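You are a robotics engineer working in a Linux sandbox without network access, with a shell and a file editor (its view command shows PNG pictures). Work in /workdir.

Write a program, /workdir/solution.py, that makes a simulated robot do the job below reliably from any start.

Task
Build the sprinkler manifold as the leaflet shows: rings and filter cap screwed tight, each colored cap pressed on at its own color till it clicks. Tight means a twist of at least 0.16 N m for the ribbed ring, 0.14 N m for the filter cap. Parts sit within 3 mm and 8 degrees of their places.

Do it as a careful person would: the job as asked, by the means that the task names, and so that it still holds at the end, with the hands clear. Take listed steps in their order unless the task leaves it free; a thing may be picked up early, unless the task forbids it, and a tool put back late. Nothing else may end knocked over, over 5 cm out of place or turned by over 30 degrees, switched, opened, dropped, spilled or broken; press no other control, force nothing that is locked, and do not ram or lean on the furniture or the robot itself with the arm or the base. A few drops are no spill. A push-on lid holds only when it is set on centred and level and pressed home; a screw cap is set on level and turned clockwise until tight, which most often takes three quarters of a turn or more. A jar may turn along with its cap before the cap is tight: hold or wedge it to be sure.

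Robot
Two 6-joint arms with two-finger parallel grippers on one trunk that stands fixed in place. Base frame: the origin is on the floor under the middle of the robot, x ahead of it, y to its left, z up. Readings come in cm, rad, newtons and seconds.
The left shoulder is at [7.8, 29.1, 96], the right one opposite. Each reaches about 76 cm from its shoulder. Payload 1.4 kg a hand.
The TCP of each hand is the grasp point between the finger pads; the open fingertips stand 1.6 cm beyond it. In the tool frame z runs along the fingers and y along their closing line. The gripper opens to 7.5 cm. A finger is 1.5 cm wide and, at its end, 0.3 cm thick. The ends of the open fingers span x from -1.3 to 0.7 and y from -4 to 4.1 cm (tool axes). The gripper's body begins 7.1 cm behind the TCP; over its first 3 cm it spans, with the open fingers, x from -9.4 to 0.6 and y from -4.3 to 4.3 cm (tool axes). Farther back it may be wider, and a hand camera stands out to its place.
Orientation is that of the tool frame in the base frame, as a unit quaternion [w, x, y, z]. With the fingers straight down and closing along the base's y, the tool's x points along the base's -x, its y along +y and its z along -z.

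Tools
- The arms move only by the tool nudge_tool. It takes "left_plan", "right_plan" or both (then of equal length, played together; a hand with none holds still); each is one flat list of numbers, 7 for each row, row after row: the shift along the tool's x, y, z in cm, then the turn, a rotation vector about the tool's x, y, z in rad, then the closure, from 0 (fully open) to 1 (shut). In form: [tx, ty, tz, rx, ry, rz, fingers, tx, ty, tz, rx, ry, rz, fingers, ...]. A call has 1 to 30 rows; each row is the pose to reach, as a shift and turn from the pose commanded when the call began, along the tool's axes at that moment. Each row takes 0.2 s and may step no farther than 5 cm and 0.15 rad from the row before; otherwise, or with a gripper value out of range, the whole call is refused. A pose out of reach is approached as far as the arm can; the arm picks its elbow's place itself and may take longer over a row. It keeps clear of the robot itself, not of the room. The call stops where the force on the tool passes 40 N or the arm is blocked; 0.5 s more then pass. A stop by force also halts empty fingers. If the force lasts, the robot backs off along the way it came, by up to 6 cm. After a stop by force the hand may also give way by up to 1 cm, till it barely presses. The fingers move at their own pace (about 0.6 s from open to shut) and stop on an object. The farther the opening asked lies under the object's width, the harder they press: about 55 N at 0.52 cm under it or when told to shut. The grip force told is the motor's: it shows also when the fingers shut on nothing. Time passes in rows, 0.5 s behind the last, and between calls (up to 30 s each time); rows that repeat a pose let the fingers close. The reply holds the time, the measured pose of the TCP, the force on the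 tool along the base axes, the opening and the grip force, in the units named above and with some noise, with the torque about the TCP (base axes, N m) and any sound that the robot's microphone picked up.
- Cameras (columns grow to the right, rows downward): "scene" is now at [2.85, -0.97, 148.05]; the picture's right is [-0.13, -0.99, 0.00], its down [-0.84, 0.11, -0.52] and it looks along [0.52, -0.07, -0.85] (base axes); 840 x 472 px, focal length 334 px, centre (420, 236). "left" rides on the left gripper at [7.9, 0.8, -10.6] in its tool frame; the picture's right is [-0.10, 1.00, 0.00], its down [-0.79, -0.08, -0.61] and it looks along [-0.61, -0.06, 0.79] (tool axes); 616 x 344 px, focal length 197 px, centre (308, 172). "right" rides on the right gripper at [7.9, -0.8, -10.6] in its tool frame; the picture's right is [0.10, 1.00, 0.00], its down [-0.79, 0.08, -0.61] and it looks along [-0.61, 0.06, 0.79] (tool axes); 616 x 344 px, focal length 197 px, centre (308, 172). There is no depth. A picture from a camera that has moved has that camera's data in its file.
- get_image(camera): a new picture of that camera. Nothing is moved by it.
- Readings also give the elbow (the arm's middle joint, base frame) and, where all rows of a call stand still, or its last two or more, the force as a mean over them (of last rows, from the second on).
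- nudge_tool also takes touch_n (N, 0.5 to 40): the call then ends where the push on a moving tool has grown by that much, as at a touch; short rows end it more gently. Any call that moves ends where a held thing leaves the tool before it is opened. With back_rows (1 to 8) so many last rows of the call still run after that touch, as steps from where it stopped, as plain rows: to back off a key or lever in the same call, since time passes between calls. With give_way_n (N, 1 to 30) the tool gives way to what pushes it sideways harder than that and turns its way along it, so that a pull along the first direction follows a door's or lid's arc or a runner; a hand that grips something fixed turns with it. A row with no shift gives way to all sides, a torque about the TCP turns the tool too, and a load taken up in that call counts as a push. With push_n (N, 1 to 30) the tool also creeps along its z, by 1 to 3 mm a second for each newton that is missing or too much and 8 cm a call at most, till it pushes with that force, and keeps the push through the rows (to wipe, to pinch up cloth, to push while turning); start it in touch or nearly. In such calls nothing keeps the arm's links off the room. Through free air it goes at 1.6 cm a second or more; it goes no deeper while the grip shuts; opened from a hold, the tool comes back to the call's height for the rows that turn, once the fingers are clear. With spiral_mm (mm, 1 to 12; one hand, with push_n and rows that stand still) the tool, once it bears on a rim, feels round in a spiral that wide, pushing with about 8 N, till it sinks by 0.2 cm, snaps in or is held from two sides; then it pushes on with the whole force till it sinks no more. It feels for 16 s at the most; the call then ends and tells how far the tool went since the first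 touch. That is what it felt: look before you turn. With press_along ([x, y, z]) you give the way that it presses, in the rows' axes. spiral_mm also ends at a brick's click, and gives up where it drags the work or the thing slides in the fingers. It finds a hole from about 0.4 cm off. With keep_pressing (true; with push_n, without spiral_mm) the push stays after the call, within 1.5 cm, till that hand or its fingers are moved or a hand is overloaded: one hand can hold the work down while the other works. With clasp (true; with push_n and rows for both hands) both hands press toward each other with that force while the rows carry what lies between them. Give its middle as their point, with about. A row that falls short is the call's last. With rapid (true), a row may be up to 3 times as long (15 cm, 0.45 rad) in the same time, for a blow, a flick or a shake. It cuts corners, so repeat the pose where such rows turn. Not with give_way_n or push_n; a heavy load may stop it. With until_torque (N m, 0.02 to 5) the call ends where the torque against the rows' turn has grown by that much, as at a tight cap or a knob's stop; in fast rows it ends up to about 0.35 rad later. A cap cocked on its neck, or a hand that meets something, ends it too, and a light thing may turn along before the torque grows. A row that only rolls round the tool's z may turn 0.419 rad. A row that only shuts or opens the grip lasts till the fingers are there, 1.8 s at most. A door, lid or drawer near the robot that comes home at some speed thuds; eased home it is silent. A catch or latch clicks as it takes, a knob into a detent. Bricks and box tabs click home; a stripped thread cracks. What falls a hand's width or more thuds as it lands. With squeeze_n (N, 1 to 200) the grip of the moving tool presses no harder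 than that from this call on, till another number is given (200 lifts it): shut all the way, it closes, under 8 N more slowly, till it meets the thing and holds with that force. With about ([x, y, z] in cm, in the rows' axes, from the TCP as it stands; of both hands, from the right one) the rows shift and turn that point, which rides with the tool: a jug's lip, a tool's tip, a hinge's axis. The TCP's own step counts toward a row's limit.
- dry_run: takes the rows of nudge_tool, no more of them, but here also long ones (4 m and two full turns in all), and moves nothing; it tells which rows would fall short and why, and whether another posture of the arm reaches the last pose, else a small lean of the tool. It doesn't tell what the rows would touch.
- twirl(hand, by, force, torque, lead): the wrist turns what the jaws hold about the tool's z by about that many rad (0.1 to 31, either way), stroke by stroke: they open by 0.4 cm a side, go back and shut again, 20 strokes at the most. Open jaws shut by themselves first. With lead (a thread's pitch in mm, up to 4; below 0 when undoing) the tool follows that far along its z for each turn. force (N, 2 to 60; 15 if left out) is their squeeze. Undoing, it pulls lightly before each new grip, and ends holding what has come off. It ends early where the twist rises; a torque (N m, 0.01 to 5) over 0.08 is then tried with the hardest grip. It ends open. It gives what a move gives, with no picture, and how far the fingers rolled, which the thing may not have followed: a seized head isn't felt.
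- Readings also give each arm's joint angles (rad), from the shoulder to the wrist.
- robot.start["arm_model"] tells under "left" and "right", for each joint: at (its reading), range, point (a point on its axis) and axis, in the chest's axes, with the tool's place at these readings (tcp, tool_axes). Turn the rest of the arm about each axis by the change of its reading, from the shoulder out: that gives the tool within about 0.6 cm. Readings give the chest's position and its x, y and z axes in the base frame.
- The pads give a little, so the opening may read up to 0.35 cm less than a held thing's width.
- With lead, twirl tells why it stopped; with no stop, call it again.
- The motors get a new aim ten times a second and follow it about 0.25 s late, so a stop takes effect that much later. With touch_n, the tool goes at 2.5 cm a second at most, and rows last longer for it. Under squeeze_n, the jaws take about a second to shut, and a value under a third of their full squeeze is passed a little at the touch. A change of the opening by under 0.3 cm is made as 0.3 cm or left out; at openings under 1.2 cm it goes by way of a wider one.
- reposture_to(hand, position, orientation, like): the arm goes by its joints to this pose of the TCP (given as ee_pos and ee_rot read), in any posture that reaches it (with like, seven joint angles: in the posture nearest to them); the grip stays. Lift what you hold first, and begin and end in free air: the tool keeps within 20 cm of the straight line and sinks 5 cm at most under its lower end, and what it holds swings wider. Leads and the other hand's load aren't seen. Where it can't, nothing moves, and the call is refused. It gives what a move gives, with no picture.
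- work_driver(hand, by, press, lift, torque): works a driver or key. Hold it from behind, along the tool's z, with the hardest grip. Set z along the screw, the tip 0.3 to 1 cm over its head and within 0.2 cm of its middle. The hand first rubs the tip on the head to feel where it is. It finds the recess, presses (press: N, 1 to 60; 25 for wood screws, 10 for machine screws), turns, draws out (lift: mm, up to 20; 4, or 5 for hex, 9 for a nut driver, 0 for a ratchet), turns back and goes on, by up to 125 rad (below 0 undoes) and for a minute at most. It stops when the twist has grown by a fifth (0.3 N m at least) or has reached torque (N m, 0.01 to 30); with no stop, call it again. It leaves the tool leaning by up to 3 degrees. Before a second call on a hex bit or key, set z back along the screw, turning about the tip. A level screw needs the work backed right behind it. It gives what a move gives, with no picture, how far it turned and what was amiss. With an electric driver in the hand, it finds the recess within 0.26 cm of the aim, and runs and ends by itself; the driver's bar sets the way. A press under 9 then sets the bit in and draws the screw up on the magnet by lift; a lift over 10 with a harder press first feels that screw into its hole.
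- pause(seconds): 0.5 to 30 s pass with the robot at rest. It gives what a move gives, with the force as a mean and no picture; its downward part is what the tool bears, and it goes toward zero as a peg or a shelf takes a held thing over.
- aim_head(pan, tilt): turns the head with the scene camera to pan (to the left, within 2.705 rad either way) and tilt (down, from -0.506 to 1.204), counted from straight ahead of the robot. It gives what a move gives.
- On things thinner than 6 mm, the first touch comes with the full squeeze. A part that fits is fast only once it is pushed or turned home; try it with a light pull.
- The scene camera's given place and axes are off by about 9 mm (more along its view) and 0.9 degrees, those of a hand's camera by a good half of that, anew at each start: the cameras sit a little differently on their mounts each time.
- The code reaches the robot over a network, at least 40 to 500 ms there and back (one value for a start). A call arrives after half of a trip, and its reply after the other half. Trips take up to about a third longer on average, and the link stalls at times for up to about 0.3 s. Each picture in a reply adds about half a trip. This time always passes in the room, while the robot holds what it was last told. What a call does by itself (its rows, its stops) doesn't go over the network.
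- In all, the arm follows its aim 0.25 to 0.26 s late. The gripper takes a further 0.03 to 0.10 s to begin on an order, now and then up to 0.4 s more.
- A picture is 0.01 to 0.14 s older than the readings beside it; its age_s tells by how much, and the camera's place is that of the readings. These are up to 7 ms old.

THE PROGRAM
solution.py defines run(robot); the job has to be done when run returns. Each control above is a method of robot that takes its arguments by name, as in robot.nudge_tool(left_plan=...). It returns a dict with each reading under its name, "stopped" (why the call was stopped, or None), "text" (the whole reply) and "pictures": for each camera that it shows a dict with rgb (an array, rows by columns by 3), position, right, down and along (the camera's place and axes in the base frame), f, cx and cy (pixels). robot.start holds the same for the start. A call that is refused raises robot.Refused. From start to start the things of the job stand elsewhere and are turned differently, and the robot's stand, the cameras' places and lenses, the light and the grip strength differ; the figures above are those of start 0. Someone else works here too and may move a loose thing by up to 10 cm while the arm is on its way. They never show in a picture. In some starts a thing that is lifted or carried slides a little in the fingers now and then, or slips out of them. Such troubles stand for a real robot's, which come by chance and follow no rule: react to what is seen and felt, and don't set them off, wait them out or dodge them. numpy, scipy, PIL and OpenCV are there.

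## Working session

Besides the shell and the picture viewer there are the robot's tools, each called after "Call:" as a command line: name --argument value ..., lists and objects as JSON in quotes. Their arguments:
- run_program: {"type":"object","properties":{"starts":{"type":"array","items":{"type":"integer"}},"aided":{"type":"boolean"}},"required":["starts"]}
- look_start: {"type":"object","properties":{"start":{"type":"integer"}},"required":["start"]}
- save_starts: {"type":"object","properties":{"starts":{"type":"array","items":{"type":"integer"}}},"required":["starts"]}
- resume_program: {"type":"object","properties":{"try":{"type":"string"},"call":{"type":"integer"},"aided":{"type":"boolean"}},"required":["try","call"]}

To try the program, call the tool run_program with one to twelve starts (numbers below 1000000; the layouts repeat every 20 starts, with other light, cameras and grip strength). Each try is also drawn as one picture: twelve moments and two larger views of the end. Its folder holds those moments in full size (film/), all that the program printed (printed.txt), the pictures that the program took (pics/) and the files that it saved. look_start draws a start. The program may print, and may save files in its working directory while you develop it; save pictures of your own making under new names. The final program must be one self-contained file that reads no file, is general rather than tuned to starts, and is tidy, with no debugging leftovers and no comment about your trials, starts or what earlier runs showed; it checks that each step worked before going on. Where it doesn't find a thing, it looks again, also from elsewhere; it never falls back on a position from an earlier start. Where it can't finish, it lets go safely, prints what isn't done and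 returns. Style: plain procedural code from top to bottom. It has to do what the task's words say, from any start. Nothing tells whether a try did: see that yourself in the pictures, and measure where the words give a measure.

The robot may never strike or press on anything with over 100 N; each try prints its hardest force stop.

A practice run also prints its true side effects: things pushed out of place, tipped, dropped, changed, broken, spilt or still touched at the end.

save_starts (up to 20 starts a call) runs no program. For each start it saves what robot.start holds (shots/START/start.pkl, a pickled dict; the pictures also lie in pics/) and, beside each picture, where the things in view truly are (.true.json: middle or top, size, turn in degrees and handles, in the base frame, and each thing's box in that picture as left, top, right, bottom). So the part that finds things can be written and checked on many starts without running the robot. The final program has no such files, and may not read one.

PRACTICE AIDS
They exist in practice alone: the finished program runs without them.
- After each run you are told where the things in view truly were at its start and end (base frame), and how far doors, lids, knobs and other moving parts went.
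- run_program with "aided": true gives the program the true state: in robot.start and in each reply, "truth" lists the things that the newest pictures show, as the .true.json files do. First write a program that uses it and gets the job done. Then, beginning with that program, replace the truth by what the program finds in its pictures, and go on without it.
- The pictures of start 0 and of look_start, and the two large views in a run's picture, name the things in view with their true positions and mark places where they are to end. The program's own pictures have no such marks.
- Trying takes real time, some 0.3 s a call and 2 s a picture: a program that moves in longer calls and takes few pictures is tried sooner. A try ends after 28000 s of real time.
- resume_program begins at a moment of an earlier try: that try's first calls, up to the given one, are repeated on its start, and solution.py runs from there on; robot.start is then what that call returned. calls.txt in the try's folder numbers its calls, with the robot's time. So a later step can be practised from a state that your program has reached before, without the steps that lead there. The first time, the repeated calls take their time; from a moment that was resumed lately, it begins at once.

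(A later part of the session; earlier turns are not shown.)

```bash
cd /workdir; cat src/60_main.py src/40_space.py
```

```text
# ---------------------------------------------------------------- getting to know the place

def begin(robot):
    head = make_view(robot.start["pictures"]["scene"])
    given = pose_of(head.C, head.R)
    find_board(head)
    board = given @ inv(pose_of(head.C, head.R))
    room = inv(pose_of(board[:3, 3], spin(UP, turn_of(board[:3, :3])[2])))
    arms = {name: make_arm(name, robot.start, room) for name in SIDES}
    job = SimpleNamespace(robot=robot, arms=arms, head=pose_of(head.C, head.R), built=[], loose=[], walls=[], misses=[], sounds=[])
    job.room, job.note, job.say, job.event = room, *[lambda *a, **k: None] * 3
    return job


def head_view(job):
    for arm in job.arms.values():
        park(job, arm)
    view = make_view(job.robot.get_image(camera="scene")["pictures"]["scene"])
    view.C, view.R = job.head[:3, 3], job.head[:3, :3]
    fit_camera(view, board_tubes(job), np.zeros(3), spread(1.0, 0.01), (3, 2, 2))
    return view


def learn_arm(job, arm):
    """Looks at the board from several sides to learn how the arm and its camera truly stand."""
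    target, fits = np.array([0, 4.0 * SIDES[arm.name], 3]), []
    take_over(job, arm)
    for back, height, tilt, yaw, opening in ((14, 22, 0.3, 0, 7.5), (16, 19, 0.5, 0.45, 5), (16, 19, 0.5, -0.45, 3),
                                             (3, 16, 0.15, 0, 6), (24, 15, 0.65, 0, 4), (0, 17, 0.6, 0.1, 2)):
        pose = facing(arm, target * [1, 1, 0] + height * UP, tilt, yaw)
        pose[:3, 3] -= back * unit(-pose[:3, 0] * [1, 1, 0])
        arm.closure = 1 - opening / FULL_OPENING
        travel(job, arm, drawn_in(arm, drawn_in(arm, pose)))
        picture = take_picture(job, arm)
        fits.append(fit_mount(arm, picture))
        good = [fit.mount for fit in fits if fit.count > max(other.count for other in fits) - 12]
        arm.mount = moved(arm.given_mount, np.median(motion_between(arm.given_mount, np.array(good)), axis=0))
        sight_board(job, arm, placed_view(arm, picture))
    job.say("learned", arm.name, len(arm.sightings), np.degrees(arm.errors[6:12]).round(1), [m.count for m in fits], (arm.given_mount[:3, :3].T @ (arm.mount - arm.given_mount)[:3, 3]).round(2))


def take_over(job, arm):
    """Clears the way for this arm."""
    for other in job.arms.values():
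        if other is not arm:
            park(job, other)


def is_bare(bare, places):
    cells = np.rint((places[..., :2] - [TABLE_X[0], TABLE_Y[0]]) / CELL).astype(int)
    return bare[cells[..., 0].clip(0, len(TABLE_X) - 1), cells[..., 1].clip(0, len(TABLE_Y) - 1)]


def survey(job):
    """Brings the bare cells of the table and the list of loose parts up to date by a picture of the head; gives that."""
    view, tubes = head_view(job), board_tubes(job)
    _, wood, job.bare = survey_table(table_mask(view, tubes))
    surroundings = cv2.morphologyEx(np.uint8(~wood_like(view.rgb, wood)), cv2.MORPH_OPEN, np.ones((33, 33)))
    table = SimpleNamespace(**{**vars(view), "hidden": cv2.dilate(surroundings, np.ones((5, 5)))})
    front = TABLE_X[np.argmax(job.bare.mean(1) > 0.5)]
    found = [match for match in detect(table, tubes) if front + 0.5 < match.at[0] < 34 and abs(match.at[1]) < 64]
    hidden = [part for part in job.loose if is_bare(job.bare, part.at + rim(0, UP, 0.5 * RADIUS[part.kind])).mean() < 0.7]
    job.loose = found
    job.loose = found + [part for part in hidden if room_at(job, part.at) > RADIUS[part.kind]]
    job.say("stock", [(p.kind, *p.at[:2].round().astype(int).tolist()) for p in job.loose])
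    return view


def leaflet_wall(job):
    """The leaflet as a row of leaning posts, on the line behind the board at which the bare table ends."""
    x, y, slope = grid(np.arange(12, 34, 0.5), np.arange(-20, 21), np.arange(-0.3, 0.31, 0.04)).T[:, :, None]
    along = np.arange(-21, 22, 1.5)
    lines = np.stack([x + slope * along, y + along], -1)
    scores = is_bare(job.bare, lines - [1.2, 0]).mean(1) - is_bare(job.bare, lines).mean(1)
    return [tube((x + 1, y, 0), unit(UP + 0.5 * X_AXIS), 30, 1.2, 0, WHITE) for x, y in lines[scores.argmax()]]


def zone_names(view):
    """The colours of the labels in front of the valves."""
    labels = [grid([-9.3, -8.1], y + np.arange(-2.7, 2.8, 0.3), [PLATE_TOP]) for y in VALVE_Y]
    seen = tones(np.median(sample(view.rgb, project(view, labels)), axis=1))
    return min(permutations(ZONE_COLOURS), key=lambda names: np.linalg.norm(seen - tones(np.array([ZONE_COLOURS[n] for n in names]))))


def leaflet_steps(zones):
    """Each part with how it is fitted, the place of its foot, the height at which it goes in, and that which clears all."""
    def step(kind, fit, x, y, seat, entry, clear=None):
        return SimpleNamespace(kind=kind, fit=fit, at=np.array([x, y, seat]), entry=entry, clear=clear or entry,
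                               rise=(clear or entry) - seat + 1.2)

    steps = [step("screen", put_in, CUP_X, FILTER_Y, 2.3, 6.14)]
    steps += [step("diaphragm", put_in, CUP_X, y, CUP_FLOOR, CUP_TOP - 0.1) for y in VALVE_Y]
    steps += [step("spring", put_in, CUP_X, y, CUP_FLOOR + 0.3, CUP_FLOOR + 1.53) for y in VALVE_Y]
    steps += [step("bonnet", put_in, CUP_X, y, CUP_TOP - 0.46, CUP_TOP, CUP_FLOOR + 1.9) for y in VALVE_Y]
    steps += [step("filter cap", screw_on, CUP_X, FILTER_Y, 5.3, 6.1, 8.0)]
    steps += [step("ring", screw_on, CUP_X, y, 5.45, 6.1, 8.2) for y in VALVE_Y]
    steps += [step("coil", put_in, STEM_X, y, STEM_FOOT, STEM_TOP) for y in VALVE_Y]
    steps += [step(name + " cap", press_on, STEM_X, y, 7.85, STEM_TOP) for name, y in zip(zones, VALVE_Y)]
    return steps


# ---------------------------------------------------------------- fetching a part

def candidates(job, kind):
    """The plainest loose parts of this kind, as many as there can be, but for those that close looks have not borne out."""
    parts = [part for part in job.loose if part.kind == kind and len(misses_at(job, part)) < 5]
    return parts[:COUNTS[kind] - sum(part.kind == kind for part in job.built)]


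def look_at_spot(job, spot):
    """A picture of this place on the table from the nearer hand; None if that has no room to take one."""
    arm = min(job.arms.values(), key=lambda arm: distance_from(arm, spot))
    poses = facing(arm, np.tile(spot, (len(TILTS), 1)), TILTS) @ pose_of([3, 0, -16])
    good = (joint_room(arm, poses) > 0.1) & (clearance(poses, hand_balls(arm, FULL_OPENING), obstacles(job)) > 2)
    if not good.any():
        return None
    take_over(job, arm)
    arm.closure = 0.0
    travel(job, arm, poses[good.argmax()])
    return look_at_board(job, arm)


def search(job, kind):
    """Looks for a part with the head, and then with the hands from place to place over the table."""
    survey(job)
    for spot in sorted(grid([-15, 0, 15], [-44, -22, 0, 22, 44], [0]), key=lambda spot: (abs(spot[1]), -spot[0])):
        view = None if candidates(job, kind) else look_at_spot(job, spot)
        for match in detect(view, fixtures(job), spot, 16) if view else ():
            if match.kind == kind and (match.share > 0.7 or room_at(job, match.at) > RADIUS[kind]):
                job.say("sought", kind, match.at, match.share)
                job.loose = [match] + [part for part in job.loose if np.linalg.norm(part.at - match.at) > 2]
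    return candidates(job, kind)


def free_spots(job, giver, taker, spare):
    """Bare places on the table, those nearest to both arms and farthest from other things first."""
    spots = grid(TABLE_X[::6], TABLE_Y[::6], [0])
    room = np.minimum(cv2.distanceTransform(np.uint8(job.bare), cv2.DIST_L2, 5)[::6, ::6].ravel() * CELL, room_at(job, spots, spare))
    cost = np.maximum(distance_from(giver, spots) - 55, 0) / 2 + np.abs(distance_from(taker, spots) - 42) / 2 - 3 * np.minimum(room, 6)
    return [spots[k] for k in np.argsort(cost)[:40:4] if room[k] > 2.8]


def grip_merit(job, arm, part):
    return grip_merits(job, arm, part)[1].max()


def ease_at(job, arm, step):
    return merits(arm, grip_poses(arm, step.kind, step.at), 2 * GRIPS[step.kind][1] + 0.6, obstacles(job), step.rise).max()


def recover(job, arm):
    """After a failed move: stands what the hand still holds on the table, and looks where all things are now."""
    job.say("recover", arm.opening, arm.held and holds(arm))
    if arm.held and arm.opening > 0.5:
        move(job, arm, raised(here(arm), 1))
        set_down(job, arm, max(free_spots(job, arm, arm, None), key=lambda spot: best_carrying(job, arm, spot, 2)[1]))
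    arm.held = None
    survey(job)


def take(job, arm, part, grip):
    take_over(job, arm)
    job.say("take", part.kind, arm.name, part.at, round(np.arccos(min(1, -grip[2, 2])), 2))
    if pick(job, arm, part, grip):
        return True
    job.misses.append(grip)
    recover(job, arm)
    return False


def rake_nearer(job, parts):
    """Rakes one of these parts nearer; tells whether there was a way to."""
    plans = [(*plan_rake(job, arm, part), arm, part) for part in parts for arm in job.arms.values()
             if 62 < distance_from(arm, part.at) < 82]
    merit, pose, pull, arm, part = max(plans, key=lambda plan: plan[0], default=[-np.inf] * 5)
    if merit > -np.inf:
        job.say("plan rake", merit, arm.name, part.at, pull)
        take_over(job, arm)
        if not rake(job, arm, part, pose, pull):
            job.misses.append(pose_of(part.at))
        survey(job)
    return merit > -np.inf


def bring_nearer(job, parts, taker):
    """Moves one of these parts to where the taker can grip it well."""
    merit, arm, part = max(((grip_merit(job, arm, part), arm, part) for part in parts for arm in job.arms.values()),
                           key=lambda option: option[0])
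    if merit < 0.75 + 0.2 * len(misses_at(job, part)) and min(distance_from(a, part.at) for a in job.arms.values()) > 62 and rake_nearer(job, parts):
        return
    options = [(*choose_grip(job, arm, part, spot), spot) for spot in free_spots(job, arm, taker, part)[:4]]
    grip, merit, spot = max(options, key=lambda option: option[1], default=(None, -np.inf, None))
    job.say("stage", part.kind, spot, merit)
    if merit == -np.inf:
        job.misses.append(pose_of(part.at))
    elif take(job, arm, part, grip) and not set_down(job, arm, spot):
        recover(job, arm)


def fetch(job, step):
    """Gets a part for this step into a hand, in a grip that suits its place; gives that arm, or None."""
    ease = {name: ease_at(job, arm, step) for name, arm in job.arms.items()}
    taker, moves = job.arms[max(ease, key=ease.get)], 0
    for _ in range(10):
        parts = candidates(job, step.kind) or search(job, step.kind)
        if not parts:
            break
        options = [(*choose_grip(job, arm, part, step.at, step.rise), arm, part) for part in parts for arm in job.arms.values()
                   if ease[arm.name] > ease[taker.name] - 0.2]
        grip, merit, arm, part = max(options, key=lambda option: option[1])
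        if merit < 2 * ease[taker.name] - (0.3 if step.kind == "spring" else 0.5) - 0.3 * moves:
            bring_nearer(job, parts, taker)
            moves += 1
        elif take(job, arm, part, grip):
            return arm
    return None


def clear_behind(job, steps):
    """Brings forward the parts to which the growing manifold would bar the way."""
    for k, step in {step.kind: (k, step) for k, step in enumerate(steps)}.values():
        later = SimpleNamespace(**{**vars(job), "built": steps[:k]})
        for part in candidates(job, step.kind):
            now, then = (max(grip_merit(state, arm, part) for arm in job.arms.values()) for state in (job, later))
            if then < min(now - 0.15, 0.9):
                bring_nearer(job, [part], max(job.arms.values(), key=lambda arm: ease_at(job, arm, step)))


# ---------------------------------------------------------------- the job

def likeness(job, view, kind, foot):
    """Where a part at this place would change the picture, the share that looks more like it than like the place without it."""
    pixels = project(view, foot + HEIGHT[kind] / 2 * UP) + grid(*[np.arange(-45, 46, 1.5)] * 2)
    pixels, tubes = pixels[in_sight(view, pixels)], board_tubes(job)
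    bare, full = (tones(cast(view.C, rays(view, pixels), t, BOARD_BOXES)[1]) for t in (tubes, np.vstack([tubes, part_tubes(kind, foot)])))
    seen, change = tones(sample(view.rgb, pixels[None])[0]), np.linalg.norm(full - bare, axis=1)
    seen -= np.median((seen - bare)[change == 0], axis=0)
    return (np.linalg.norm(seen - full, axis=1) < np.linalg.norm(seen - bare, axis=1))[change > 0.7].mean()


def in_place(job, arm, step):
    """Tells whether a new picture shows the part in its place, and if so enters it as built."""
    for _ in range(2):
        view = look_at_board(job, arm)
        fit = fit_part(job, view, step.kind, pose_of(step.at), spread((0.2, 0.2, 0.03), 0.002), (3, 2, 2))
        job.note("placed", arm, view, step.kind, fit)
        job.say("likeness", round(likeness(job, view, step.kind, step.at), 2))
        if likeness(job, view, step.kind, step.at) > 0.55:
            job.built.append(SimpleNamespace(kind=step.kind, at=fit.pose[:3, 3] if step.kind == "diaphragm" else step.at))
            return True
        move(job, arm, drawn_in(arm, raised(aimed(arm), 3)))
    return False


def do_step(job, step):
    for part in job.built:
        if step.kind == "spring" and part.kind == "diaphragm" and np.linalg.norm(part.at - step.at) < 1:
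            step.at[:2] = part.at[:2]
    for _ in range(4):
        arm = fetch(job, step)
        if arm is None:
            break
        if step.fit(job, arm, step) and in_place(job, arm, step):
            return True
        recover(job, arm)
    return False


def run(robot):
    job = begin(robot)
    steps = leaflet_steps(zone_names(survey(job)))
    job.walls = leaflet_wall(job)
    for arm in job.arms.values():
        learn_arm(job, arm)
    clear_behind(job, steps)
    while steps and do_step(job, steps[0]):
        steps.pop(0)
    for arm in job.arms.values():
        park(job, arm)
    print("Not done: " + ", ".join(step.kind for step in steps) if steps else "The manifold is built.")
# ---------------------------------------------------------------- moving without touching anything

TRAVEL_HEIGHT = 12.0


def board_tubes(job):
    return np.vstack([BOARD_TUBES] + [part_tubes(part.kind, part.at) for part in job.built])


def fixtures(job):
    return np.vstack([board_tubes(job)] + job.walls)


def obstacles(job, spare=None):
    """All that stands on the table, as tubes."""
    loose = [post(*part.at[:2], 0, HEIGHT[part.kind] + 0.2, RADIUS[part.kind] + 0.3, 0, WOOD)
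             for part in job.loose if part is not spare]
    return np.vstack([fixtures(job)] + loose)


def from_plate(points):
    return np.linalg.norm(np.maximum(np.abs(points) - BOARD_BOXES[0, 3:6], 0), axis=-1)


def room_at(job, spots, spare=None):
    """How far these places on the table are from the plate and from the loose parts."""
    room = from_plate(spots)
    for part in job.loose:
        if part is not spare:
            room = np.minimum(room, np.linalg.norm(spots - part.at, axis=-1) - RADIUS[part.kind])
    return room


def hand_balls(arm, opening):
    """The hand as balls in the tool's frame (x, y, z, radius), with a margin that grows away from the tips."""
    z = np.array([1.6, 1.0, 0.35, -0.4, -1.2, -2.1, -3, -4, -5, -6.3])
    low, high, thickness = (np.interp(-z, -FINGER[:, 0], FINGER[:, k]) for k in (1, 2, 3))
    fingers = [np.c_[low + (high - low) * u, side * (opening / 2 + 0.05 + v * thickness), z, 0.15 - 0.07 * z]
               for u, v, side in grid([0, 0.5, 1], [0, 1], [-1, 1])]
    camera = np.c_[placed(arm.mount, grid([-0.6, 0.6], [-0.6, 0.6], [-0.9, -2.1])), np.full(8, 0.95)]
    body = [grid([-8, -4.4, -0.8], [-3.2, 0, 3.2], [-8.4], [2.2]), grid([-8.6, -7, -5.4], np.linspace(-3.4, 3.4, 5), [-6.3], [1.4]),
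            [-4.4, 0, -12, 4.0], grid([-4.4], [0], [-17, -21, -25], [5.5])]
    return np.vstack(fingers + body + [camera, np.linspace([-1.6, 0, -13.8, 1.1], camera.mean(0), 8)])


def clearance(poses, balls, tubes, table=0.0):
    """For each pose of the tool, the least gap between its balls and the table, the plate or a tube."""
    points, radii = placed(poses, balls[:, :3]).astype(np.float32), balls[:, 3]
    gaps = np.minimum(points[..., 2] - table, from_plate(points))
    low, high = points.min((0, 1)) - 6, points.max((0, 1)) + 6
    for t in tubes.astype(np.float32):
        ends = np.array([t[:3], t[:3] + t[3:6] * t[6]])
        if (ends.max(0) + t[7] > low).all() and (ends.min(0) - t[7] < high).all():
            offset = points - t[:3]
            along = offset @ t[3:6]
            across = np.sqrt(np.maximum(np.einsum("ijk,ijk->ij", offset, offset) - along ** 2, 0))
            beside = np.maximum(across - t[7], t[8] - across if t[8] else 0)
            gaps = np.minimum(gaps, np.hypot(np.maximum(beside, 0), np.maximum(np.abs(along - t[6] / 2) - t[6] / 2, 0)))
    return (gaps - radii).min(-1)


def raised(pose, height):
    return moved(pose, np.multiply.outer(height, [0, 0, 1.0, 0, 0, 0]))


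def drawn_in(arm, pose, least=0.0):
    """The pose, drawn towards the middle of the arm's range by at least this much and till it is well in reach."""
    towards = unit((arm.base - pose)[:3, 3] * [1, 1, 0]) * np.sign(distance_from(arm, pose[:3, 3]) - 42)
    poses = moved(pose, np.multiply.outer(least + np.arange(0, 12, 0.5), np.r_[towards, 0, 0, 0]))
    room = joint_room(arm, poses)
    return poses[np.argmax(room >= min(0.1, room.max() - 0.02))]


def travel(job, arm, goal):
    """Takes the tool up, across above all things, and down to the goal; tells whether it got there."""
    balls, start = hand_balls(arm, FULL_OPENING), aimed(arm)
    if arm.held:
        balls = np.vstack([balls, [*arm.held.pose[:3, 3], RADIUS[arm.held.kind]]])
    ends = [raised(pose, max(TRAVEL_HEIGHT - (placed(pose, balls[:, :3])[:, 2] - balls[:, 3]).min(), 0)) for pose in (start, goal)]
    routes = []
    for pull, lift in grid([0, 6, 12], [0, 4]):
        a, b = (drawn_in(arm, raised(end, lift), pull * (distance_from(arm, end[:3, 3]) > 45)) for end in ends)
        across = np.linspace(joints_for(arm, a), joints_for(arm, b), 24)
        routes.append((clearance(tool_pose(arm, across), balls, obstacles(job)).min(), across, a, b))
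        if routes[-1][0] > 1.5:
            break
    _, across, a, b = max(routes, key=lambda route: route[0])
    up, down = drawn_in(arm, ends[0]), drawn_in(arm, ends[1])
    path = [straight(arm, start, up), straight(arm, up, a), across, straight(arm, b, down), straight(arm, down, goal)]
    arrived = play(job, arm, np.vstack(path))
    arm.trim = np.zeros(6)
    if not arm.aim_known:
        renew_aim(job, arm)
    return arrived


def parking_pose(arm):
    position, bearing = ([10, 18, 4], 1.0) if arm.name == "left" else ([6, -24, 4], -1.3)
    return pose_of(position, spin(UP, bearing) @ FINGERS_DOWN)


def park(job, arm):
    """Takes the arm to the side, out of the other arm's way and out of the head's view."""
    goal = parking_pose(arm)
    for _ in range(2):
        if np.linalg.norm((forward(arm.q) - goal)[:3, 3]) > 3:
            travel(job, arm, tool_pose(arm, inverse(goal)))
```

```bash
cd /workdir; cat src/20_vision.py src/25_parts.py; cat dev/devrun.py dev/ed.py
```

```text
# ---------------------------------------------------------------- pictures and the model

def make_view(picture):
    """A picture with its camera: C is its place, the columns of R are right, down and along."""
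    u, _, v = np.linalg.svd(np.array([picture["right"], picture["down"], picture["along"]]).T)
    rgb = np.asarray(picture["rgb"], np.float32)
    return SimpleNamespace(rgb=rgb, f=picture["f"], centre=np.array([picture["cx"], picture["cy"]]),
                           C=np.array(picture["position"], float), R=u @ v,
                           hidden=np.zeros(rgb.shape[:2], np.uint8))


def project(view, points):
    local = (np.asarray(points) - view.C) @ view.R
    return local[..., :2] / np.maximum(local[..., 2:], 0.5) * view.f + view.centre


def rays(view, pixels):
    return unit(np.c_[(pixels - view.centre) / view.f, np.ones(len(pixels))] @ view.R.T)


def in_sight(view, pixels, margin=4):
    height, width = view.hidden.shape
    inside = ((pixels > margin) & (pixels < [width - margin, height - margin])).all(-1)
    at = np.where(inside[..., None], pixels, 0).astype(int)
    return inside & (view.hidden[at[..., 1], at[..., 0]] == 0)


def cast(origin, directions, tubes, boxes):
    """Distance (1000 where only the table is met) and expected colour along rays."""
    axis, length, outer, inner = tubes[:, 3:6], tubes[:, 6], tubes[:, 7], tubes[:, 8]
    w = origin - tubes[:, :3]
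    wa, da = (w * axis).sum(1), directions @ axis.T
    a, b, c = 1 - da * da + 1e-12, directions @ w.T - wa * da, (w * w).sum(1) - wa * wa
    with np.errstate(invalid="ignore", divide="ignore"):
        walls = [(-b - np.sqrt(b * b - a * (c - outer ** 2))) / a, (-b + np.sqrt(b * b - a * (c - inner ** 2))) / a]
        hits = [np.where((t > 0) & (np.abs(wa + t * da - length / 2) < length / 2), t, 1e3) for t in walls]
        t = (np.where(wa > length, length, 0) - wa) / da
        radial = c + 2 * b * t + a * t * t
        hits.append(np.where((t > 0) & (radial < outer ** 2) & (radial >= inner ** 2), t, 1e3))
    hits = np.hstack(hits)
    n, first = np.arange(len(directions)), hits.argmin(1)
    t = hits[n, first]
    face, k = np.divmod(first, len(tubes))
    upward = np.clip((w[k, 2] + t * directions[:, 2] - (wa[k] + t * da[n, k]) * axis[k, 2]) / outer[k], -1, 1)
    light = np.choose(face, [0.68 + 0.32 * upward, 0.4, 0.68 + 0.32 * np.abs(axis[k, 2])])
    rgb = np.where(t[:, None] < 1e3, tubes[k, 9:] * light[:, None], WOOD)
    for box in boxes:
        with np.errstate(divide="ignore"):
            low, high = (box[:3] - origin) / directions, (box[3:6] - origin) / directions
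        near = np.minimum(low, high)
        entry = near.max(1)
        hit = (entry > 0) & (entry < np.maximum(low, high).min(1)) & (entry < t)
        t[hit] = entry[hit]
        rgb[hit] = box[6:] * np.where(near[hit].argmax(1) == 2, 1, 0.55)[:, None]
    return t, rgb


def outline(view, tubes, boxes, gap):
    """Points, about gap pixels apart, and tangents on all rims, contours and box edges."""
    scale = view.f / gap / np.linalg.norm(tubes[:, :3] + tubes[:, 3:6] * tubes[:, 6:7] / 2 - view.C, axis=1)
    sizes = tubes[:, [7, 7, 8, 8, 6, 6]] * [6.3, 6.3, 6.3, 6.3, 1, 1]
    counts = np.minimum(np.ceil(sizes * scale[:, None] - 0.2), 90).astype(int).ravel()
    which = np.repeat(np.arange(len(counts)), counts)
    share = ((np.arange(len(which)) - (np.cumsum(counts) - counts)[which] + 0.5) / counts[which])[:, None]
    t, edge = tubes[which // 6], (which % 6)[:, None]
    axis, w = t[:, 3:6], view.C - t[:, :3]
    w = w - (w * axis).sum(1, keepdims=True) * axis
    distance = np.linalg.norm(w, axis=1, keepdims=True)
    e1, e2 = w / distance, cross(axis, w / distance)
    radius = np.where(edge // 2 == 1, t[:, 8:9], t[:, 7:8])
    angle = np.where(edge >= 4, np.arccos(np.minimum(radius / distance, 1)) * (9 - 2 * edge), 2 * np.pi * share)
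    points = [t[:, :3] + axis * t[:, 6:7] * np.where(edge >= 4, share, edge % 2)
              + radius * (e1 * np.cos(angle) + e2 * np.sin(angle))]
    tangents = [np.where(edge >= 4, axis, e2 * np.cos(angle) - e1 * np.sin(angle))]
    for box in boxes:
        size = box[3:6] - box[:3]
        scale = view.f / gap / np.linalg.norm(box[:3] + size / 2 - view.C)
        for along, side, level in grid([0, 1], [0, 1], [1, 0] if size[2] > 0.2 else [1]):
            count = int(min(size[along] * scale, 50)) + 1
            shares = np.tile([side, side, float(level)], (count, 1))
            shares[:, along] = (np.arange(count) + 0.5) / count
            points.append(box[:3] + shares * size)
            tangents.append(np.tile(np.eye(3)[along], (count, 1)))
    return np.vstack(points), np.vstack(tangents)


def normals_of(view, points, tangents):
    return unit(project(view, points + 0.01 * tangents) - project(view, points) + 1e-12)[:, ::-1] * [1, -1]


def clear_edges(view, points, tangents, tubes, boxes, shading=True):
    """Those of the points that should show as plain edges (also by mere shading?), with normal and colour step."""
    keep = in_sight(view, project(view, points)) & ((points - view.C) @ view.R[:, 2] > 2)
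    points, tangents = points[keep], tangents[keep]
    keep = cast(view.C, unit(points - view.C), tubes, boxes)[0] > np.linalg.norm(points - view.C, axis=1) - 0.08
    points, normals = points[keep], normals_of(view, points[keep], tangents[keep])
    pixels = project(view, points)
    a, b, c, d = (cast(view.C, rays(view, pixels + k * normals), tubes, boxes)[1] for k in (-1.6, -0.3, 0.3, 1.6))
    size = np.linalg.norm(c - b, axis=1)
    keep = (size > 14) & (np.linalg.norm(a - b, axis=1) + np.linalg.norm(d - c, axis=1) < 0.5 * size)
    keep &= shading | (np.linalg.norm(unit(c) - unit(b), axis=1) > 0.001)
    return points[keep], normals[keep], (c - b)[keep]


def match_edges(view, points, normals, steps, reach):
    """The pixel of the best fitting edge along each normal, and its weight."""
    pixels = project(view, points)
    if len(points) == 0:
        return pixels, np.zeros(0)
    offsets = np.arange(-reach - 1, reach + 1.01, 0.5)
    profile = 0
    for k in (-1.2, 0, 1.2):
        at = ((pixels + k * normals[:, ::-1] * [1, -1] - 0.5)[:, None] + offsets[:, None] * normals[:, None])
        profile = profile + cv2.remap(view.rgb, at.astype(np.float32), None, cv2.INTER_CUBIC,
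                                      borderMode=cv2.BORDER_REPLICATE) / 3
    change = profile[:, 2:] - profile[:, :-2]
    slope = (change * unit(steps)[:, None]).sum(2)
    slope *= np.clip(slope / (np.linalg.norm(change, axis=2) + 1e-6), 0, 1) ** 2
    share = slope[:, 1:-1] / np.linalg.norm(steps, axis=1)[:, None]
    peak = (slope[:, 1:-1] >= slope[:, 2:]) & (slope[:, 1:-1] > slope[:, :-2])
    score = peak * np.minimum(share, 0.6 + 0.1 * share) * np.exp(-0.5 * (offsets[2:-2] / reach) ** 2)
    n, k = np.arange(len(points)), score.argmax(1) + 1
    a, b, c = slope[n, k - 1], slope[n, k], slope[n, k + 1]
    offset = offsets[k + 1] + 0.25 * np.clip((a - c) / np.minimum(a - 2 * b + c, -1e-6), -1, 1)
    weight = np.where((score.max(1) > 0.08) & (b > 3), np.clip(b / 20, 0.2, 1), 0)
    return pixels + offset[:, None] * normals, weight


def fit_motion(view, find_edges, pivot, prior, reaches):
    """Shifts and turns (about pivot) a model until its edges lie on those of the picture.

    find_edges(move) gives the edges of the model as moved; prior is the information matrix of
    shift and turn. Returns the motion, its information, and how many edges and what share fit.
    """
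    motion, information, errors, weight = np.zeros(6), np.zeros((6, 6)), np.zeros(0), np.zeros(0)
    for reach in reaches:
        points, normals, steps = find_edges(motion)
        found, weight = match_edges(view, points, normals, steps, reach)
        levers = (points - pivot - motion[:3]) @ turn(motion[3:])
        for _ in range(5):
            arms = levers @ turn(motion[3:]).T
            points = pivot + motion[:3] + arms
            errors = ((project(view, points) - found) * normals).sum(1)
            local = (points - view.C) @ view.R
            slope = np.c_[normals, -(normals * local[:, :2]).sum(1) / local[:, 2]] * view.f / local[:, 2:] @ view.R.T
            jacobian = np.c_[slope, cross(arms, slope)]
            trust = weight / (1 + (errors / (0.3 * reach)) ** 2) ** 2 / (0.4 * reach) ** 2
            information = jacobian.T @ (jacobian * trust[:, None])
            motion = motion - np.linalg.solve(information + prior, jacobian.T @ (trust * errors) + prior @ motion)
    count = int(((np.abs(errors) < 0.9) & (weight > 0)).sum())
    return SimpleNamespace(motion=motion, information=information, expected=len(errors), count=count, share=count / max(len(errors), 1))


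def spread(shift, angle):
    """The information matrix of a motion that is known to within these sizes."""
    return np.diag(np.r_[np.broadcast_to(shift, 3), np.broadcast_to(angle, 3)] ** -2.0)


def carried(view, motion, pivot):
    """The view that sees the unmoved model as this view sees the moved one."""
    back = turn(motion[3:]).T
    return SimpleNamespace(**{**vars(view), "C": pivot + back @ (view.C - pivot - motion[:3]), "R": back @ view.R})


def fit_camera(view, tubes, pivot, prior, reaches):
    """Sets the view's camera to where the board fits the picture."""
    def find_edges(motion):
        other = carried(view, motion, pivot)
        points, normals, steps = clear_edges(other, *outline(other, tubes, BOARD_BOXES, 4), tubes, BOARD_BOXES)
        return pivot + motion[:3] + (points - pivot) @ turn(motion[3:]).T, normals, steps

    fit = fit_motion(view, find_edges, pivot, prior, reaches)
    vars(view).update(vars(carried(view, fit.motion, pivot)))
    return fit


def tones(rgb):
    """Brightness and two colour differences, in which the light's strength is a mere offset."""
    return np.log(rgb + 25.0) @ np.array([[0.3, 1.4, -1.2], [0.5, 0, 2.4], [0.2, -1.4, -1.2]], np.float32)


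def coarse_fit(view, motions, blur):
    """Of these motions of the board, takes the one at which its colours best match the picture."""
    spots = grid(np.arange(-13, 13, 1.3), np.arange(-21, 21.1, 1.3), [2.0])
    spots = spots[in_sight(view, project(view, spots))]
    directions = unit(spots - view.C)
    distance, rgb = cast(view.C, directions, BOARD_TUBES, BOARD_BOXES)
    points = view.C + directions * np.minimum(distance, -view.C[2] / directions[:, 2])[:, None]
    expected, picture = tones(rgb), cv2.GaussianBlur(tones(view.rgb), (0, 0), blur)
    expected = expected - expected.mean(0)
    scores = []
    for chunk in np.array_split(motions, len(motions) // 400 + 1):
        pixels = project(view, points @ Rotation.from_rotvec(chunk[:, 3:]).as_matrix().transpose(0, 2, 1) + chunk[:, None, :3])
        seen = cv2.remap(picture, (pixels - 0.5).astype(np.float32), None, cv2.INTER_NEAREST, borderMode=cv2.BORDER_REPLICATE)
        seen = (seen - seen.mean(1, keepdims=True)) * in_sight(view, pixels, 0)[..., None]
        scores.append((seen * expected).sum((1, 2)) / np.sqrt((seen ** 2).sum((1, 2)) * (expected ** 2).sum() + 1e-6))
    best = np.concatenate(scores).argmax()
    vars(view).update(vars(carried(view, motions[best], np.zeros(3))))


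def find_board(view):
    """Looks for the board all over the table; leaves the head's view in the board's frame."""
    view.C = view.C - [55, -10, 74]
    for size, angle, blur in ((2.0, 0.12, 3.0), (0.5, 0.03, 1.2)):
        counts = (10, 17, 5) if size > 1 else (4, 4, 4)
        x, y, yaw = grid(*(np.arange(-n, n + 1) for n in counts)).T
        coarse_fit(view, np.c_[x * size, y * size, 0 * x, 0 * x, 0 * x, yaw * angle], blur)
    return fit_camera(view, BOARD_TUBES, np.zeros(3), spread(2.0, (0.015, 0.015, 0.05)), (4, 3, 2, 2))


# ---------------------------------------------------------------- finding the loose parts

TABLE_X, TABLE_Y, CELL = np.arange(-38, 42, 0.25), np.arange(-70, 80, 0.25), 0.25
RADIUS = {kind: max(t[2] for t in shape) for kind, shape in SHAPES.items()}
HEIGHT = {kind: shape[-1][1] for kind, shape in SHAPES.items()}


def sample(image, pixels):
    return cv2.remap(image, (pixels - 0.5).astype(np.float32), None, cv2.INTER_LINEAR, borderMode=cv2.BORDER_REPLICATE)


def mask_hulls(view, clouds, width):
    hidden = np.zeros_like(view.hidden)
    for corners in clouds:
        corners = np.linspace(corners, corners[::-1], 12).reshape(-1, 3)
        corners = corners[(corners - view.C) @ view.R[:, 2] > 1]
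        if len(corners):
            cv2.fillConvexPoly(hidden, cv2.convexHull(project(view, corners).astype(np.int32)), 1)
    return SimpleNamespace(**{**vars(view), "hidden": view.hidden | cv2.dilate(hidden, np.ones((width, width)))})


def mask_tubes(view, tubes, width=3):
    return mask_hulls(view, [np.vstack([rim(t[:3], t[3:6], t[7]), rim(t[:3] + t[3:6] * t[6], t[3:6], t[7])]) for t in tubes], width)


def table_mask(view, tubes):
    """The view with the plate and these tubes masked out as well."""
    return mask_tubes(mask_hulls(view, [grid(*BOARD_BOXES[0, :6].reshape(2, 3).T)], 3), tubes, 5)


def rim(centre, axis, radius, count=12):
    e1 = unit(cross(axis, np.array([0.6, 0.7, 0.1])))
    angles = np.arange(count)[:, None] * 2 * np.pi / count
    return centre + radius * (e1 * np.cos(angles) + cross(axis, e1) * np.sin(angles))


def wood_like(rgb, wood):
    light, warmth, green = np.moveaxis(tones(rgb) - tones(wood), -1, 0)
    return (light > -0.7) & (np.abs(warmth + np.clip(light, -0.25, 0.1)) < 0.3) & (np.abs(green) < 0.22)


def contrast(rgb, blur):
    """How a picture, scaled to the usual colour of the wood, differs from the wood."""
    blurred = cv2.GaussianBlur(rgb.astype(np.float32), (0, 0), blur)
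    return (tones(blurred + 30) - tones(np.float32(WOOD) + 30)) * np.float32([0.7, 1, 1])


def survey_table(view):
    """The table from above: the places that differ from the wood around, its colour, and the bare cells."""
    cells = grid(TABLE_X, TABLE_Y, [0.7]).reshape(len(TABLE_X), -1, 3)
    pixels = project(view, cells)
    seen = in_sight(view, pixels) & ((cells - view.C) @ view.R[:, 2] > 3)
    seen &= np.linalg.norm(cells - view.C, axis=-1) < 3.8 * view.C[2]
    top = sample(view.rgb, pixels)
    warm = seen & (top[..., 0] > top[..., 1]) & (top[..., 1] > 1.18 * top[..., 2]) & (top[..., 1] > 90)
    wood = np.median(top[warm], axis=0) if warm.any() else np.float32(WOOD)
    bare = seen & wood_like(top, wood)
    around = cv2.GaussianBlur(np.dstack([top, seen + top[..., 0] * 0]) * bare[..., None], (0, 0), 12)
    on_table = seen & (around[..., 3] > 0.45 * cv2.GaussianBlur(np.float32(seen), (0, 0), 12))
    scaled = np.where(seen[..., None], top * WOOD * around[..., 3:] / (around[..., :3] + 0.01), WOOD)
    odd = cv2.GaussianBlur(np.linalg.norm(contrast(scaled, 1.5), axis=-1) * seen, (0, 0), 2)
    peaks = (odd == cv2.dilate(odd, np.ones((11, 11)))) & (odd > 0.1) & on_table
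    return cells[peaks] * [1, 1, 0], wood, bare


def match_kinds(view, spot, wood, kinds):
    """For each kind: where near the spot it fits the picture best, what that explains, and how well."""
    sight = unit(spot + 1.2 * UP - view.C)
    across = unit(cross(sight, UP))
    steps = np.arange(-32, 33) * 0.22
    window = spot + 1.2 * UP + steps[:, None, None] * cross(across, sight) + steps[:, None] * across
    pixels = project(view, window)
    shown, rgb = in_sight(view, pixels, 1), sample(view.rgb, pixels)
    woody = shown & wood_like(rgb, wood)
    woody[:10] = woody[-10:] = woody[:, :10] = woody[:, -10:] = False
    if woody.sum() < 250:
        return []
    wood = np.median(rgb[woody], axis=0)
    woody = shown & wood_like(rgb, wood)
    seen = contrast(np.where(shown[..., None], rgb, wood) * WOOD / wood, 1.0) * shown[..., None]
    blur = np.hypot(1.0, 0.6 / np.linalg.norm(pixels[32, 33] - pixels[32, 32]))
    directions, found = unit(window[12:-12, 12:-12].reshape(-1, 3) - view.C), []
    for kind in kinds:
        distance, expected = cast(view.C, directions, part_tubes(kind, spot), NO_BOXES)
        expected = contrast(expected.reshape(41, 41, 3), blur)
        energy = (expected ** 2).sum(-1)
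        in_view = cv2.matchTemplate(np.float32(shown), energy, cv2.TM_CCORR) + 1e-3
        agreement = cv2.matchTemplate(seen, expected, cv2.TM_CCORR)
        strength = np.clip(agreement / in_view, 0.7, 1.4)
        near, wider = (cv2.dilate(np.uint8(distance < 1e3).reshape(41, 41), np.ones((k, k))) > 0 for k in (5, 9))
        covers_spot = near[32:7:-1, 32:7:-1]
        gain = np.where(covers_spot & (in_view > 0.45 * energy.sum()), 2 * strength * agreement - strength ** 2 * in_view, -1)
        i, j = np.unravel_index(gain.argmax(), gain.shape)
        there = np.s_[i:i + 41, j:j + 41]
        ray = window[i + 20, j + 20] - view.C
        found.append(SimpleNamespace(
            kind=kind, at=(view.C + ray * (1.2 - view.C[2]) / ray[2]) * [1, 1, 0], gain=gain[i, j],
            share=gain[i, j] / ((seen[there][near] ** 2).sum() + 0.5), strength=agreement[i, j] / in_view[i, j],
            alone=woody[there][wider & ~near].sum() / (shown[there][wider & ~near].sum() + 1), whole=in_view[i, j] / energy.sum()))
    return found


def detect(view, tubes, near=np.zeros(3), within=1e3):
    """The loose parts that this view shows on the table; the plainest are masked out first."""
    view, found = table_mask(view, tubes), []
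    for least in (0.75, 0.45):
        spots, wood, _ = survey_table(view)
        matches = [match for spot in spots if np.linalg.norm(spot - near) < within
                   for match in match_kinds(view, spot, wood, SHAPES)
                   if match.share > least and match.alone > 0.5 and 0.5 < match.strength < 2]
        for match in sorted(matches, key=lambda m: -m.gain * m.share):
            apart = all(np.linalg.norm(match.at - other.at) > RADIUS[match.kind] + RADIUS[other.kind] - 0.4 for other in found)
            if apart and in_sight(view, project(view, match.at + UP * HEIGHT[match.kind] * 0.8), 0):
                found.append(match)
                view = mask_tubes(view, part_tubes(match.kind, match.at))
    return sorted(found, key=lambda m: -m.share * m.whole)


def locate(view, tubes, kind, near):
    """Where a part of this kind, last seen near this place, stands in the view; None if it is not there."""
    view = table_mask(view, tubes)
    spots, wood, _ = survey_table(view)
    spots = [near] + [spot for spot in spots if np.linalg.norm(spot - near) < 3.5]
    matches = [match for spot in spots for match in match_kinds(view, spot, wood, [kind])
               if match.share > 0.3 and 0.4 < match.strength < 3]
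    return max(matches, key=lambda match: match.share).at if matches else None


"""Development only: notes, checkpoints."""
import sys,pickle,time,os,numpy as np
from harness import Logged
np.set_printoptions(precision=2,suppress=True,linewidth=200)
class Dev:
    def __init__(s,robot,G):
        s.robot=Logged(robot); s.G=G; s.notes=[]; s.base=0; s.cpu0=time.process_time()
    def start(s,ck=None):
        G=s.G
        if ck:
            job,s.base=pickle.load(open(f'/workdir/runs/{ck}.pkl','rb')); job.robot=s.robot
        else: job=G['begin'](s.robot)
        job.note=s.note; job.say=s.say; job.event=s.event; s.job=job
        for st in getattr(job,'steps',[]): st.fit=G[st.fit]
        return job
    def event(s,rep,short):
        h=' '.join(l for l in rep['text'].split('head pan')[-1].split('\n')[1:] if not l.startswith('stops so far'))[:200]
        if short or h or (rep['stopped'] and 'torque grew' not in rep['stopped']): s.say('!!',short and 'short',rep['stopped'],repr(h))
    def say(s,*a): 
        with open('notes.txt','a') as f: print(s.base+s.robot.n,*a,file=f)
    def note(s,tag,arm,view=None,kind=None,fit=None,at=None):
        G=s.G; d=dict(tag=tag,n=s.robot.n,arm=arm.name,tool=G['here'](arm),opening=arm.opening,mount=arm.mount,kind=kind,force=arm.force,built=[(b.kind,b.at) for b in s.job.built]); o=[tag]
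        if arm.held: d['foot']=G['held_foot'](arm); d['kind']=arm.held.kind
        if view is not None: d.update(cam=G['pose_of'](view.C,view.R),f=view.f,n=max(i for i,l in enumerate(s.robot.log) if l[0]=='get_image'))
        if fit is not None: d['fit']=fit; o+=[kind,fit.pose[:3,3],'d',fit.motion[:3],np.degrees(fit.motion[3:]).round(1),fit.count,round(fit.share,2)]
        elif arm.held: o+=[d['foot'][:3,3]-(0 if at is None else at*[1,1,0]),'F',arm.force.round(0),'tilt',round(float(np.arccos(min(1,-d['tool'][2,2]))),2)]
        T=s.robot.truth; T=T['things'] if isinstance(T,dict) else T
        if T and view is not None and d['kind']:
            p=fit.pose if fit is not None else d['foot']; c=[(G['placed'](s.job.room,np.array(t['centre'])),t) for t in T if d['kind'].split()[0] in t['name'].split() and (d['kind']=='filter cap')==(t['name']=='filter cap')]
            if c:
                q,t=min(c,key=lambda x:np.linalg.norm(x[0][:2]-p[:2,3])); d['truth']=t; o+=['T',t['centre'][:2],round(t['foot_top_z'][0]-74,1),t['tilt']]
        s.notes.append(d); s.say(*o)
    def check(s,name):
        job=s.job; r,n=job.robot,job.note; job.robot=job.note=job.say=job.event=None
        for st in getattr(job,'steps',[]): st.fit=st.fit.__name__
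        pickle.dump((job,s.base+s.robot.n),open(f'ck_{name}.pkl','wb')); job.robot,job.note,job.say=r,n,s.say; s.say('== checkpoint',name,'t',s.robot.t); s.save(); job.event=s.event
        for st in getattr(job,'steps',[]): st.fit=s.G[st.fit]
    def save(s): s.robot.save(); pickle.dump(s.notes,open('notes.pkl','wb'))
    def end(s): s.save(); print('wall',round(time.time()-s.robot.t0),'cpu',round(time.process_time()-s.cpu0),'t',s.robot.t)
def sub(p,a,b,n=1):
    p='/workdir/src/'+p; s=open(p).read(); assert s.count(a)>=1,(p,a); open(p,'w').write(s.replace(a,b) if n==0 else s.replace(a,b,n))
def between(p,a,b,new):
    p='/workdir/src/'+p; s=open(p).read(); i=s.index(a); j=s.index(b,i+1) if b else len(s); open(p,'w').write(s[:i]+new+s[j:])
A,H,M,S,P,V,G='30_arm.py','50_handle.py','60_main.py','40_space.py','25_parts.py','20_vision.py','10_model.py'
```

```bash
cd /workdir; for r in 031_start18 031_start7 029_start8 031_start2; do echo == $r; grep -E "landed|started|stroke|held (filter|ring)|take (filter|ring)" runs/$r/notes.txt | cut -c1-170 | awk '/stroke/{s=s" "$3"/"$6; next} {if(s)print "   ",s; s=""; print} END{print "   ",s}'; done
```

```text
== 031_start18
539 take filter cap left [13.16 19.54  0.  ] 0.85
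552 held filter cap [13.04 19.49  1.67] d [ 0.19 -0.15 -0.13] [0.4 1.2 0. ] 96 0.88
554 held filter cap [ 1.32 13.83  9.3 ] d [-0.3   0.36  0.18] [-0.6 -1.1  0. ] 90 0.89
566 landed [ 0.32 -0.22  6.28] F [ 2. -1.  3.] tilt 0.87
567 started [ 0.35 -0.33  6.21] F [-3.  1.  4.] tilt 0.87
    
== 031_start7
544 take filter cap left [14.68 17.85  0.  ] 0.9
560 held filter cap [14.36 17.52  1.97] d [ 0.   -0.    0.04] [-0.7 -0.9 -0. ] 117 0.91
562 held filter cap [-16.99  26.28   2.31] d [-0.04  0.02  0.01] [-0.1  0.3  0. ] 99 0.78
569 take filter cap right [-16.89  25.94   0.  ] 0.45
583 held filter cap [-16.54  25.76   1.81] d [ 0.01  0.01 -0.02] [-0.1  0.1 -0. ] 68 0.75
585 held filter cap [ 1.43 13.1   9.19] d [ 0.01 -0.   -0.01] [ 0.  -0.1  0. ] 70 0.88
600 landed [-0.04 -0.03  5.93] F [-4. -2.  6.] tilt 0.45
601 started [0.09 0.09 5.94] F [-1. -0.  6.] tilt 0.45
     2.6/0.05 4.6/0.06 6.5/0.12 8.5/0.0 10.4/0.06 12.4/0.05 13.4/0.49
636 take ring right [-10.36 -23.14   0.  ] 0.35
648 held ring [-10.24 -23.14   1.82] d [ 0.04  0.01 -0.12] [-0.2 -0.4  0. ] 140 0.97 T [42.0, -42.4] 1.9 0
650 held ring [1.38 3.92 9.27] d [-0.09 -0.03  0.06] [-0.1  0.1  0. ] 132 0.92 T [53.8, -15.4] 9.2 1
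663 landed [-0.01  0.01  6.06] F [2. 0. 6.] tilt 0.35 T [54.0, -15.0] 6.0 0
664 started [ 0.1  -0.02  6.03] F [0. 1. 5.] tilt 0.35
     2.8/0.05 4.9/0.05 7.1/0.07 9.2/0.1 11.4/0.02 13.0/0.6
695 take ring right [  3.39 -25.62   0.  ] 0.35
706 held ring [  3.35 -25.71   1.7 ] d [ 0.11 -0.02 -0.11] [-0.2 -0.7  0. ] 137 0.98 T [55.7, -44.9] 1.7 0
708 held ring [ 1.42 -4.46  9.48] d [-0.12 -0.03  0.1 ] [ 0.6 -3.3  0. ] 122 0.84 T [53.9, -23.8] 9.3 2
722 landed [-0.01 -0.01  6.07] F [0. 0. 9.] tilt 0.28 T [54.0, -23.7] 6.0 0
723 started [0.01 0.1  6.02] F [1. 1. 8.] tilt 0.28
     2.8/0.06 4.9/0.03 7.1/0.05 9.2/0.06 11.4/0.07 13.6/0.09 13.8/0.33
758 take ring right [ 13.9  -24.33   0.  ] 0.75
768 held ring [ 14.32 -24.53   1.68] d [ 0.08 -0.01 -0.05] [-0.1 -1.1  0. ] 74 0.89 T [54.0, -23.7] 5.4 0
770 held ring [  1.02 -13.2    9.44] d [-0.35 -0.02  0.16] [ 0.1 -5.1  0. ] 57 0.7 T [54.0, -23.7] 5.4 0
784 landed [-0.05 -0.01  6.23] F [-6.  1.  6.] tilt 0.65 T [54.0, -23.7] 5.4 0
785 started [0.02 0.01 6.2 ] F [-6.  0.  6.] tilt 0.65
     2.8/0.01 4.9/0.04 7.1/0.03 9.2/0.06 11.4/0.03 13.6/0.04 15.7/0.01 17.8/0.09 18.4/0.35
== 029_start8
567 take filter cap left [ 5.47 37.12  0.  ] 0.45
584 held filter cap [ 5.01 37.21  1.78] d [ 0.06 -0.02 -0.1 ] [-0.   0.1  0. ] 73 0.77
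586 held filter cap [ 1.37 13.24  9.38] d [-0.16  0.06  0.06] [-0.3 -0.3  0. ] 76 0.8
601 landed [ 0.16 -0.18  6.14] F [ 2. -2.  7.] tilt 0.45
603 started [ 0.23 -0.31  6.06] F [-4.  2.  6.] tilt 0.46
     2.6/0.0 4.6/-0.02 6.5/0.01 8.5/0.0 10.4/-0.04 12.4/0.09 14.3/0.04 16.2/-0.02 18.2/0.05 20.2/0.01 22.1/0.08 23.4/0.5
660 take ring right [  4.97 -25.55   0.  ] 0.15
685 held ring [  5.2  -25.08   1.73] d [ 0.18 -0.02 -0.09] [-0.5 -1.9  0. ] 140 0.85 T [52.4, -44.6] 1.8 0
687 held ring [1.61 4.78 9.58] d [ 0.07  0.01 -0.08] [ 0.2 -0.3  0. ] 125 0.76 T [48.8, -14.6] 9.7 1
702 landed [0.05 0.17 6.07] F [3. 1. 5.] tilt 0.12 T [48.9, -14.9] 6.2 1
703 started [0.1  0.15 5.87] F [5. 1. 3.] tilt 0.13
     2.7/0.02 4.8/0.06 6.8/0.05 8.8/0.08 10.9/0.01 13.0/0.08 13.6/0.43
738 take ring right [ -3.36 -36.44   0.  ] 0.1
754 held ring [ -3.34 -36.37   1.72] d [ 0.15 -0.09 -0.07] [-0.9 -1.4  0. ] 137 0.77 T [38.2, -45.5] 0.0 0
756 held ring [ 1.41 -4.26  9.59] d [-0.06 -0.03  0.04] [ 0.2 -0.3  0. ] 116 0.69 T [49.0, -15.0] 5.4 0
768 landed [0.08 0.   6.24] F [4. 1. 5.] tilt 0.07 T [49.0, -15.0] 5.4 0
771 started [-0.01  0.01  5.92] F [4. 0. 8.] tilt 0.07
     2.7/0.06 4.8/0.02 6.8/0.05 8.8/0.05 10.9/0.06 13.0/0.04 13.7/0.27 13.8/0.22 13.9/0.3 14.0/0.24 14.0/0.28 14.1/0.38
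831 take ring right [ -9.14 -26.2    0.  ] 0.1
842 held ring [ -9.13 -26.03   1.85] d [ 0.12 -0.04 -0.08] [-0.5 -1.4  0. ] 132 0.76 T [38.2, -45.5] 1.9 0
844 held ring [  1.73 -13.14   9.7 ] d [-0.03  0.01  0.01] [ 0.  -0.3 -0. ] 119 0.72 T [49.1, -32.5] 9.7 1
858 landed [0.01 0.03 6.03] F [ 3. -1.  7.] tilt 0.07 T [49.0, -32.4] 6.0 0
859 started [-0.02 -0.03  5.94] F [ 4. -1. 10.] tilt 0.07
     2.7/0.05 4.8/0.03 6.8/0.03 8.8/0.06 10.9/0.07 13.0/0.06 13.6/0.29 13.8/0.48
== 031_start2
634 take filter cap left [ 1.27 33.    0.  ] 0.55
645 held filter cap [ 1.2  33.01  1.89] d [-0.06  0.02  0.02] [ 0.1 -0.5  0. ] 68 0.69
647 held filter cap [ 1.76 13.13  9.08] d [ 0.05 -0.05 -0.04] [-0.1 -0.4  0. ] 83 0.87
664 landed [ 0.11 -0.05  5.81] F [ 1. -0.  4.] tilt 0.53
666 started [ 0.14 -0.06  5.71] F [-6.  2.  5.] tilt 0.54
     2.7/0.02 4.8/0.09 6.8/0.0 8.8/0.02 10.9/0.03 13.0/0.27 13.1/0.11 13.6/0.59
708 take ring right [  0.04 -27.72   0.  ] 0.55
721 held ring [ -0.27 -27.56   1.81] d [ 0.09 -0.04 -0.06] [-0.4  0.   0. ] 91 0.72 T [57.1, -36.9] 1.8 0
723 held ring [1.06 4.28 9.79] d [-0.03  0.01  0.02] [ 0.1 -0.3 -0. ] 114 0.91 T [58.5, -5.1] 9.8 0
740 landed [-0.1  -0.01  6.04] F [-6. -3.  6.] tilt 0.54 T [59.0, -5.0] 6.0 0
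741 started [ 0.   -0.06  6.03] F [-2.  1.  7.] tilt 0.54
     2.6/0.08 4.6/0.03 6.5/0.08 8.5/0.09 10.4/0.03 12.4/0.08 13.9/0.39
776 take ring right [-14.16 -28.69   0.  ] 0.45
789 held ring [-14.48 -28.71   1.79] d [-0.03  0.   -0.07] [-0.3 -0.1 -0. ] 130 0.98 T [43.0, -37.9] 1.9 0
791 held ring [ 1.17 -4.22  9.5 ] d [-0.02  0.    0.01] [-0.1 -0.1 -0. ] 122 0.93 T [58.5, -13.6] 9.5 0
806 landed [-0.06  0.04  6.04] F [-6. -1.  6.] tilt 0.44 T [59.0, -13.7] 6.0 0
807 started [-0.04  0.14  6.04] F [-6. -2.  5.] tilt 0.44
     2.8/0.04 4.9/0.11 7.1/0.08 9.2/0.1 11.4/0.08 13.0/0.46
838 take ring right [  8.34 -26.79   0.  ] 0.55
849 held ring [  8.02 -26.77   1.78] d [ 0.03 -0.02 -0.02] [-0.1 -0.1 -0. ] 121 0.95 T [59.0, -13.7] 5.4 0
851 held ring [  1.45 -13.01   9.29] d [ 0.01  0.   -0.01] [-0.1 -0.2 -0. ] 120 0.95 T [59.0, -13.7] 5.4 0
865 landed [-0.03  0.02  6.04] F [-2. -1.  5.] tilt 0.54 T [59.0, -13.7] 5.4 0
867 started [ 0.01 -0.09  5.98] F [-2.  1.  7.] tilt 0.55
     2.6/0.07 4.6/-0.01 6.5/0.07 8.5/0.09 10.4/0.03 12.4/0.06 13.7/0.47
```

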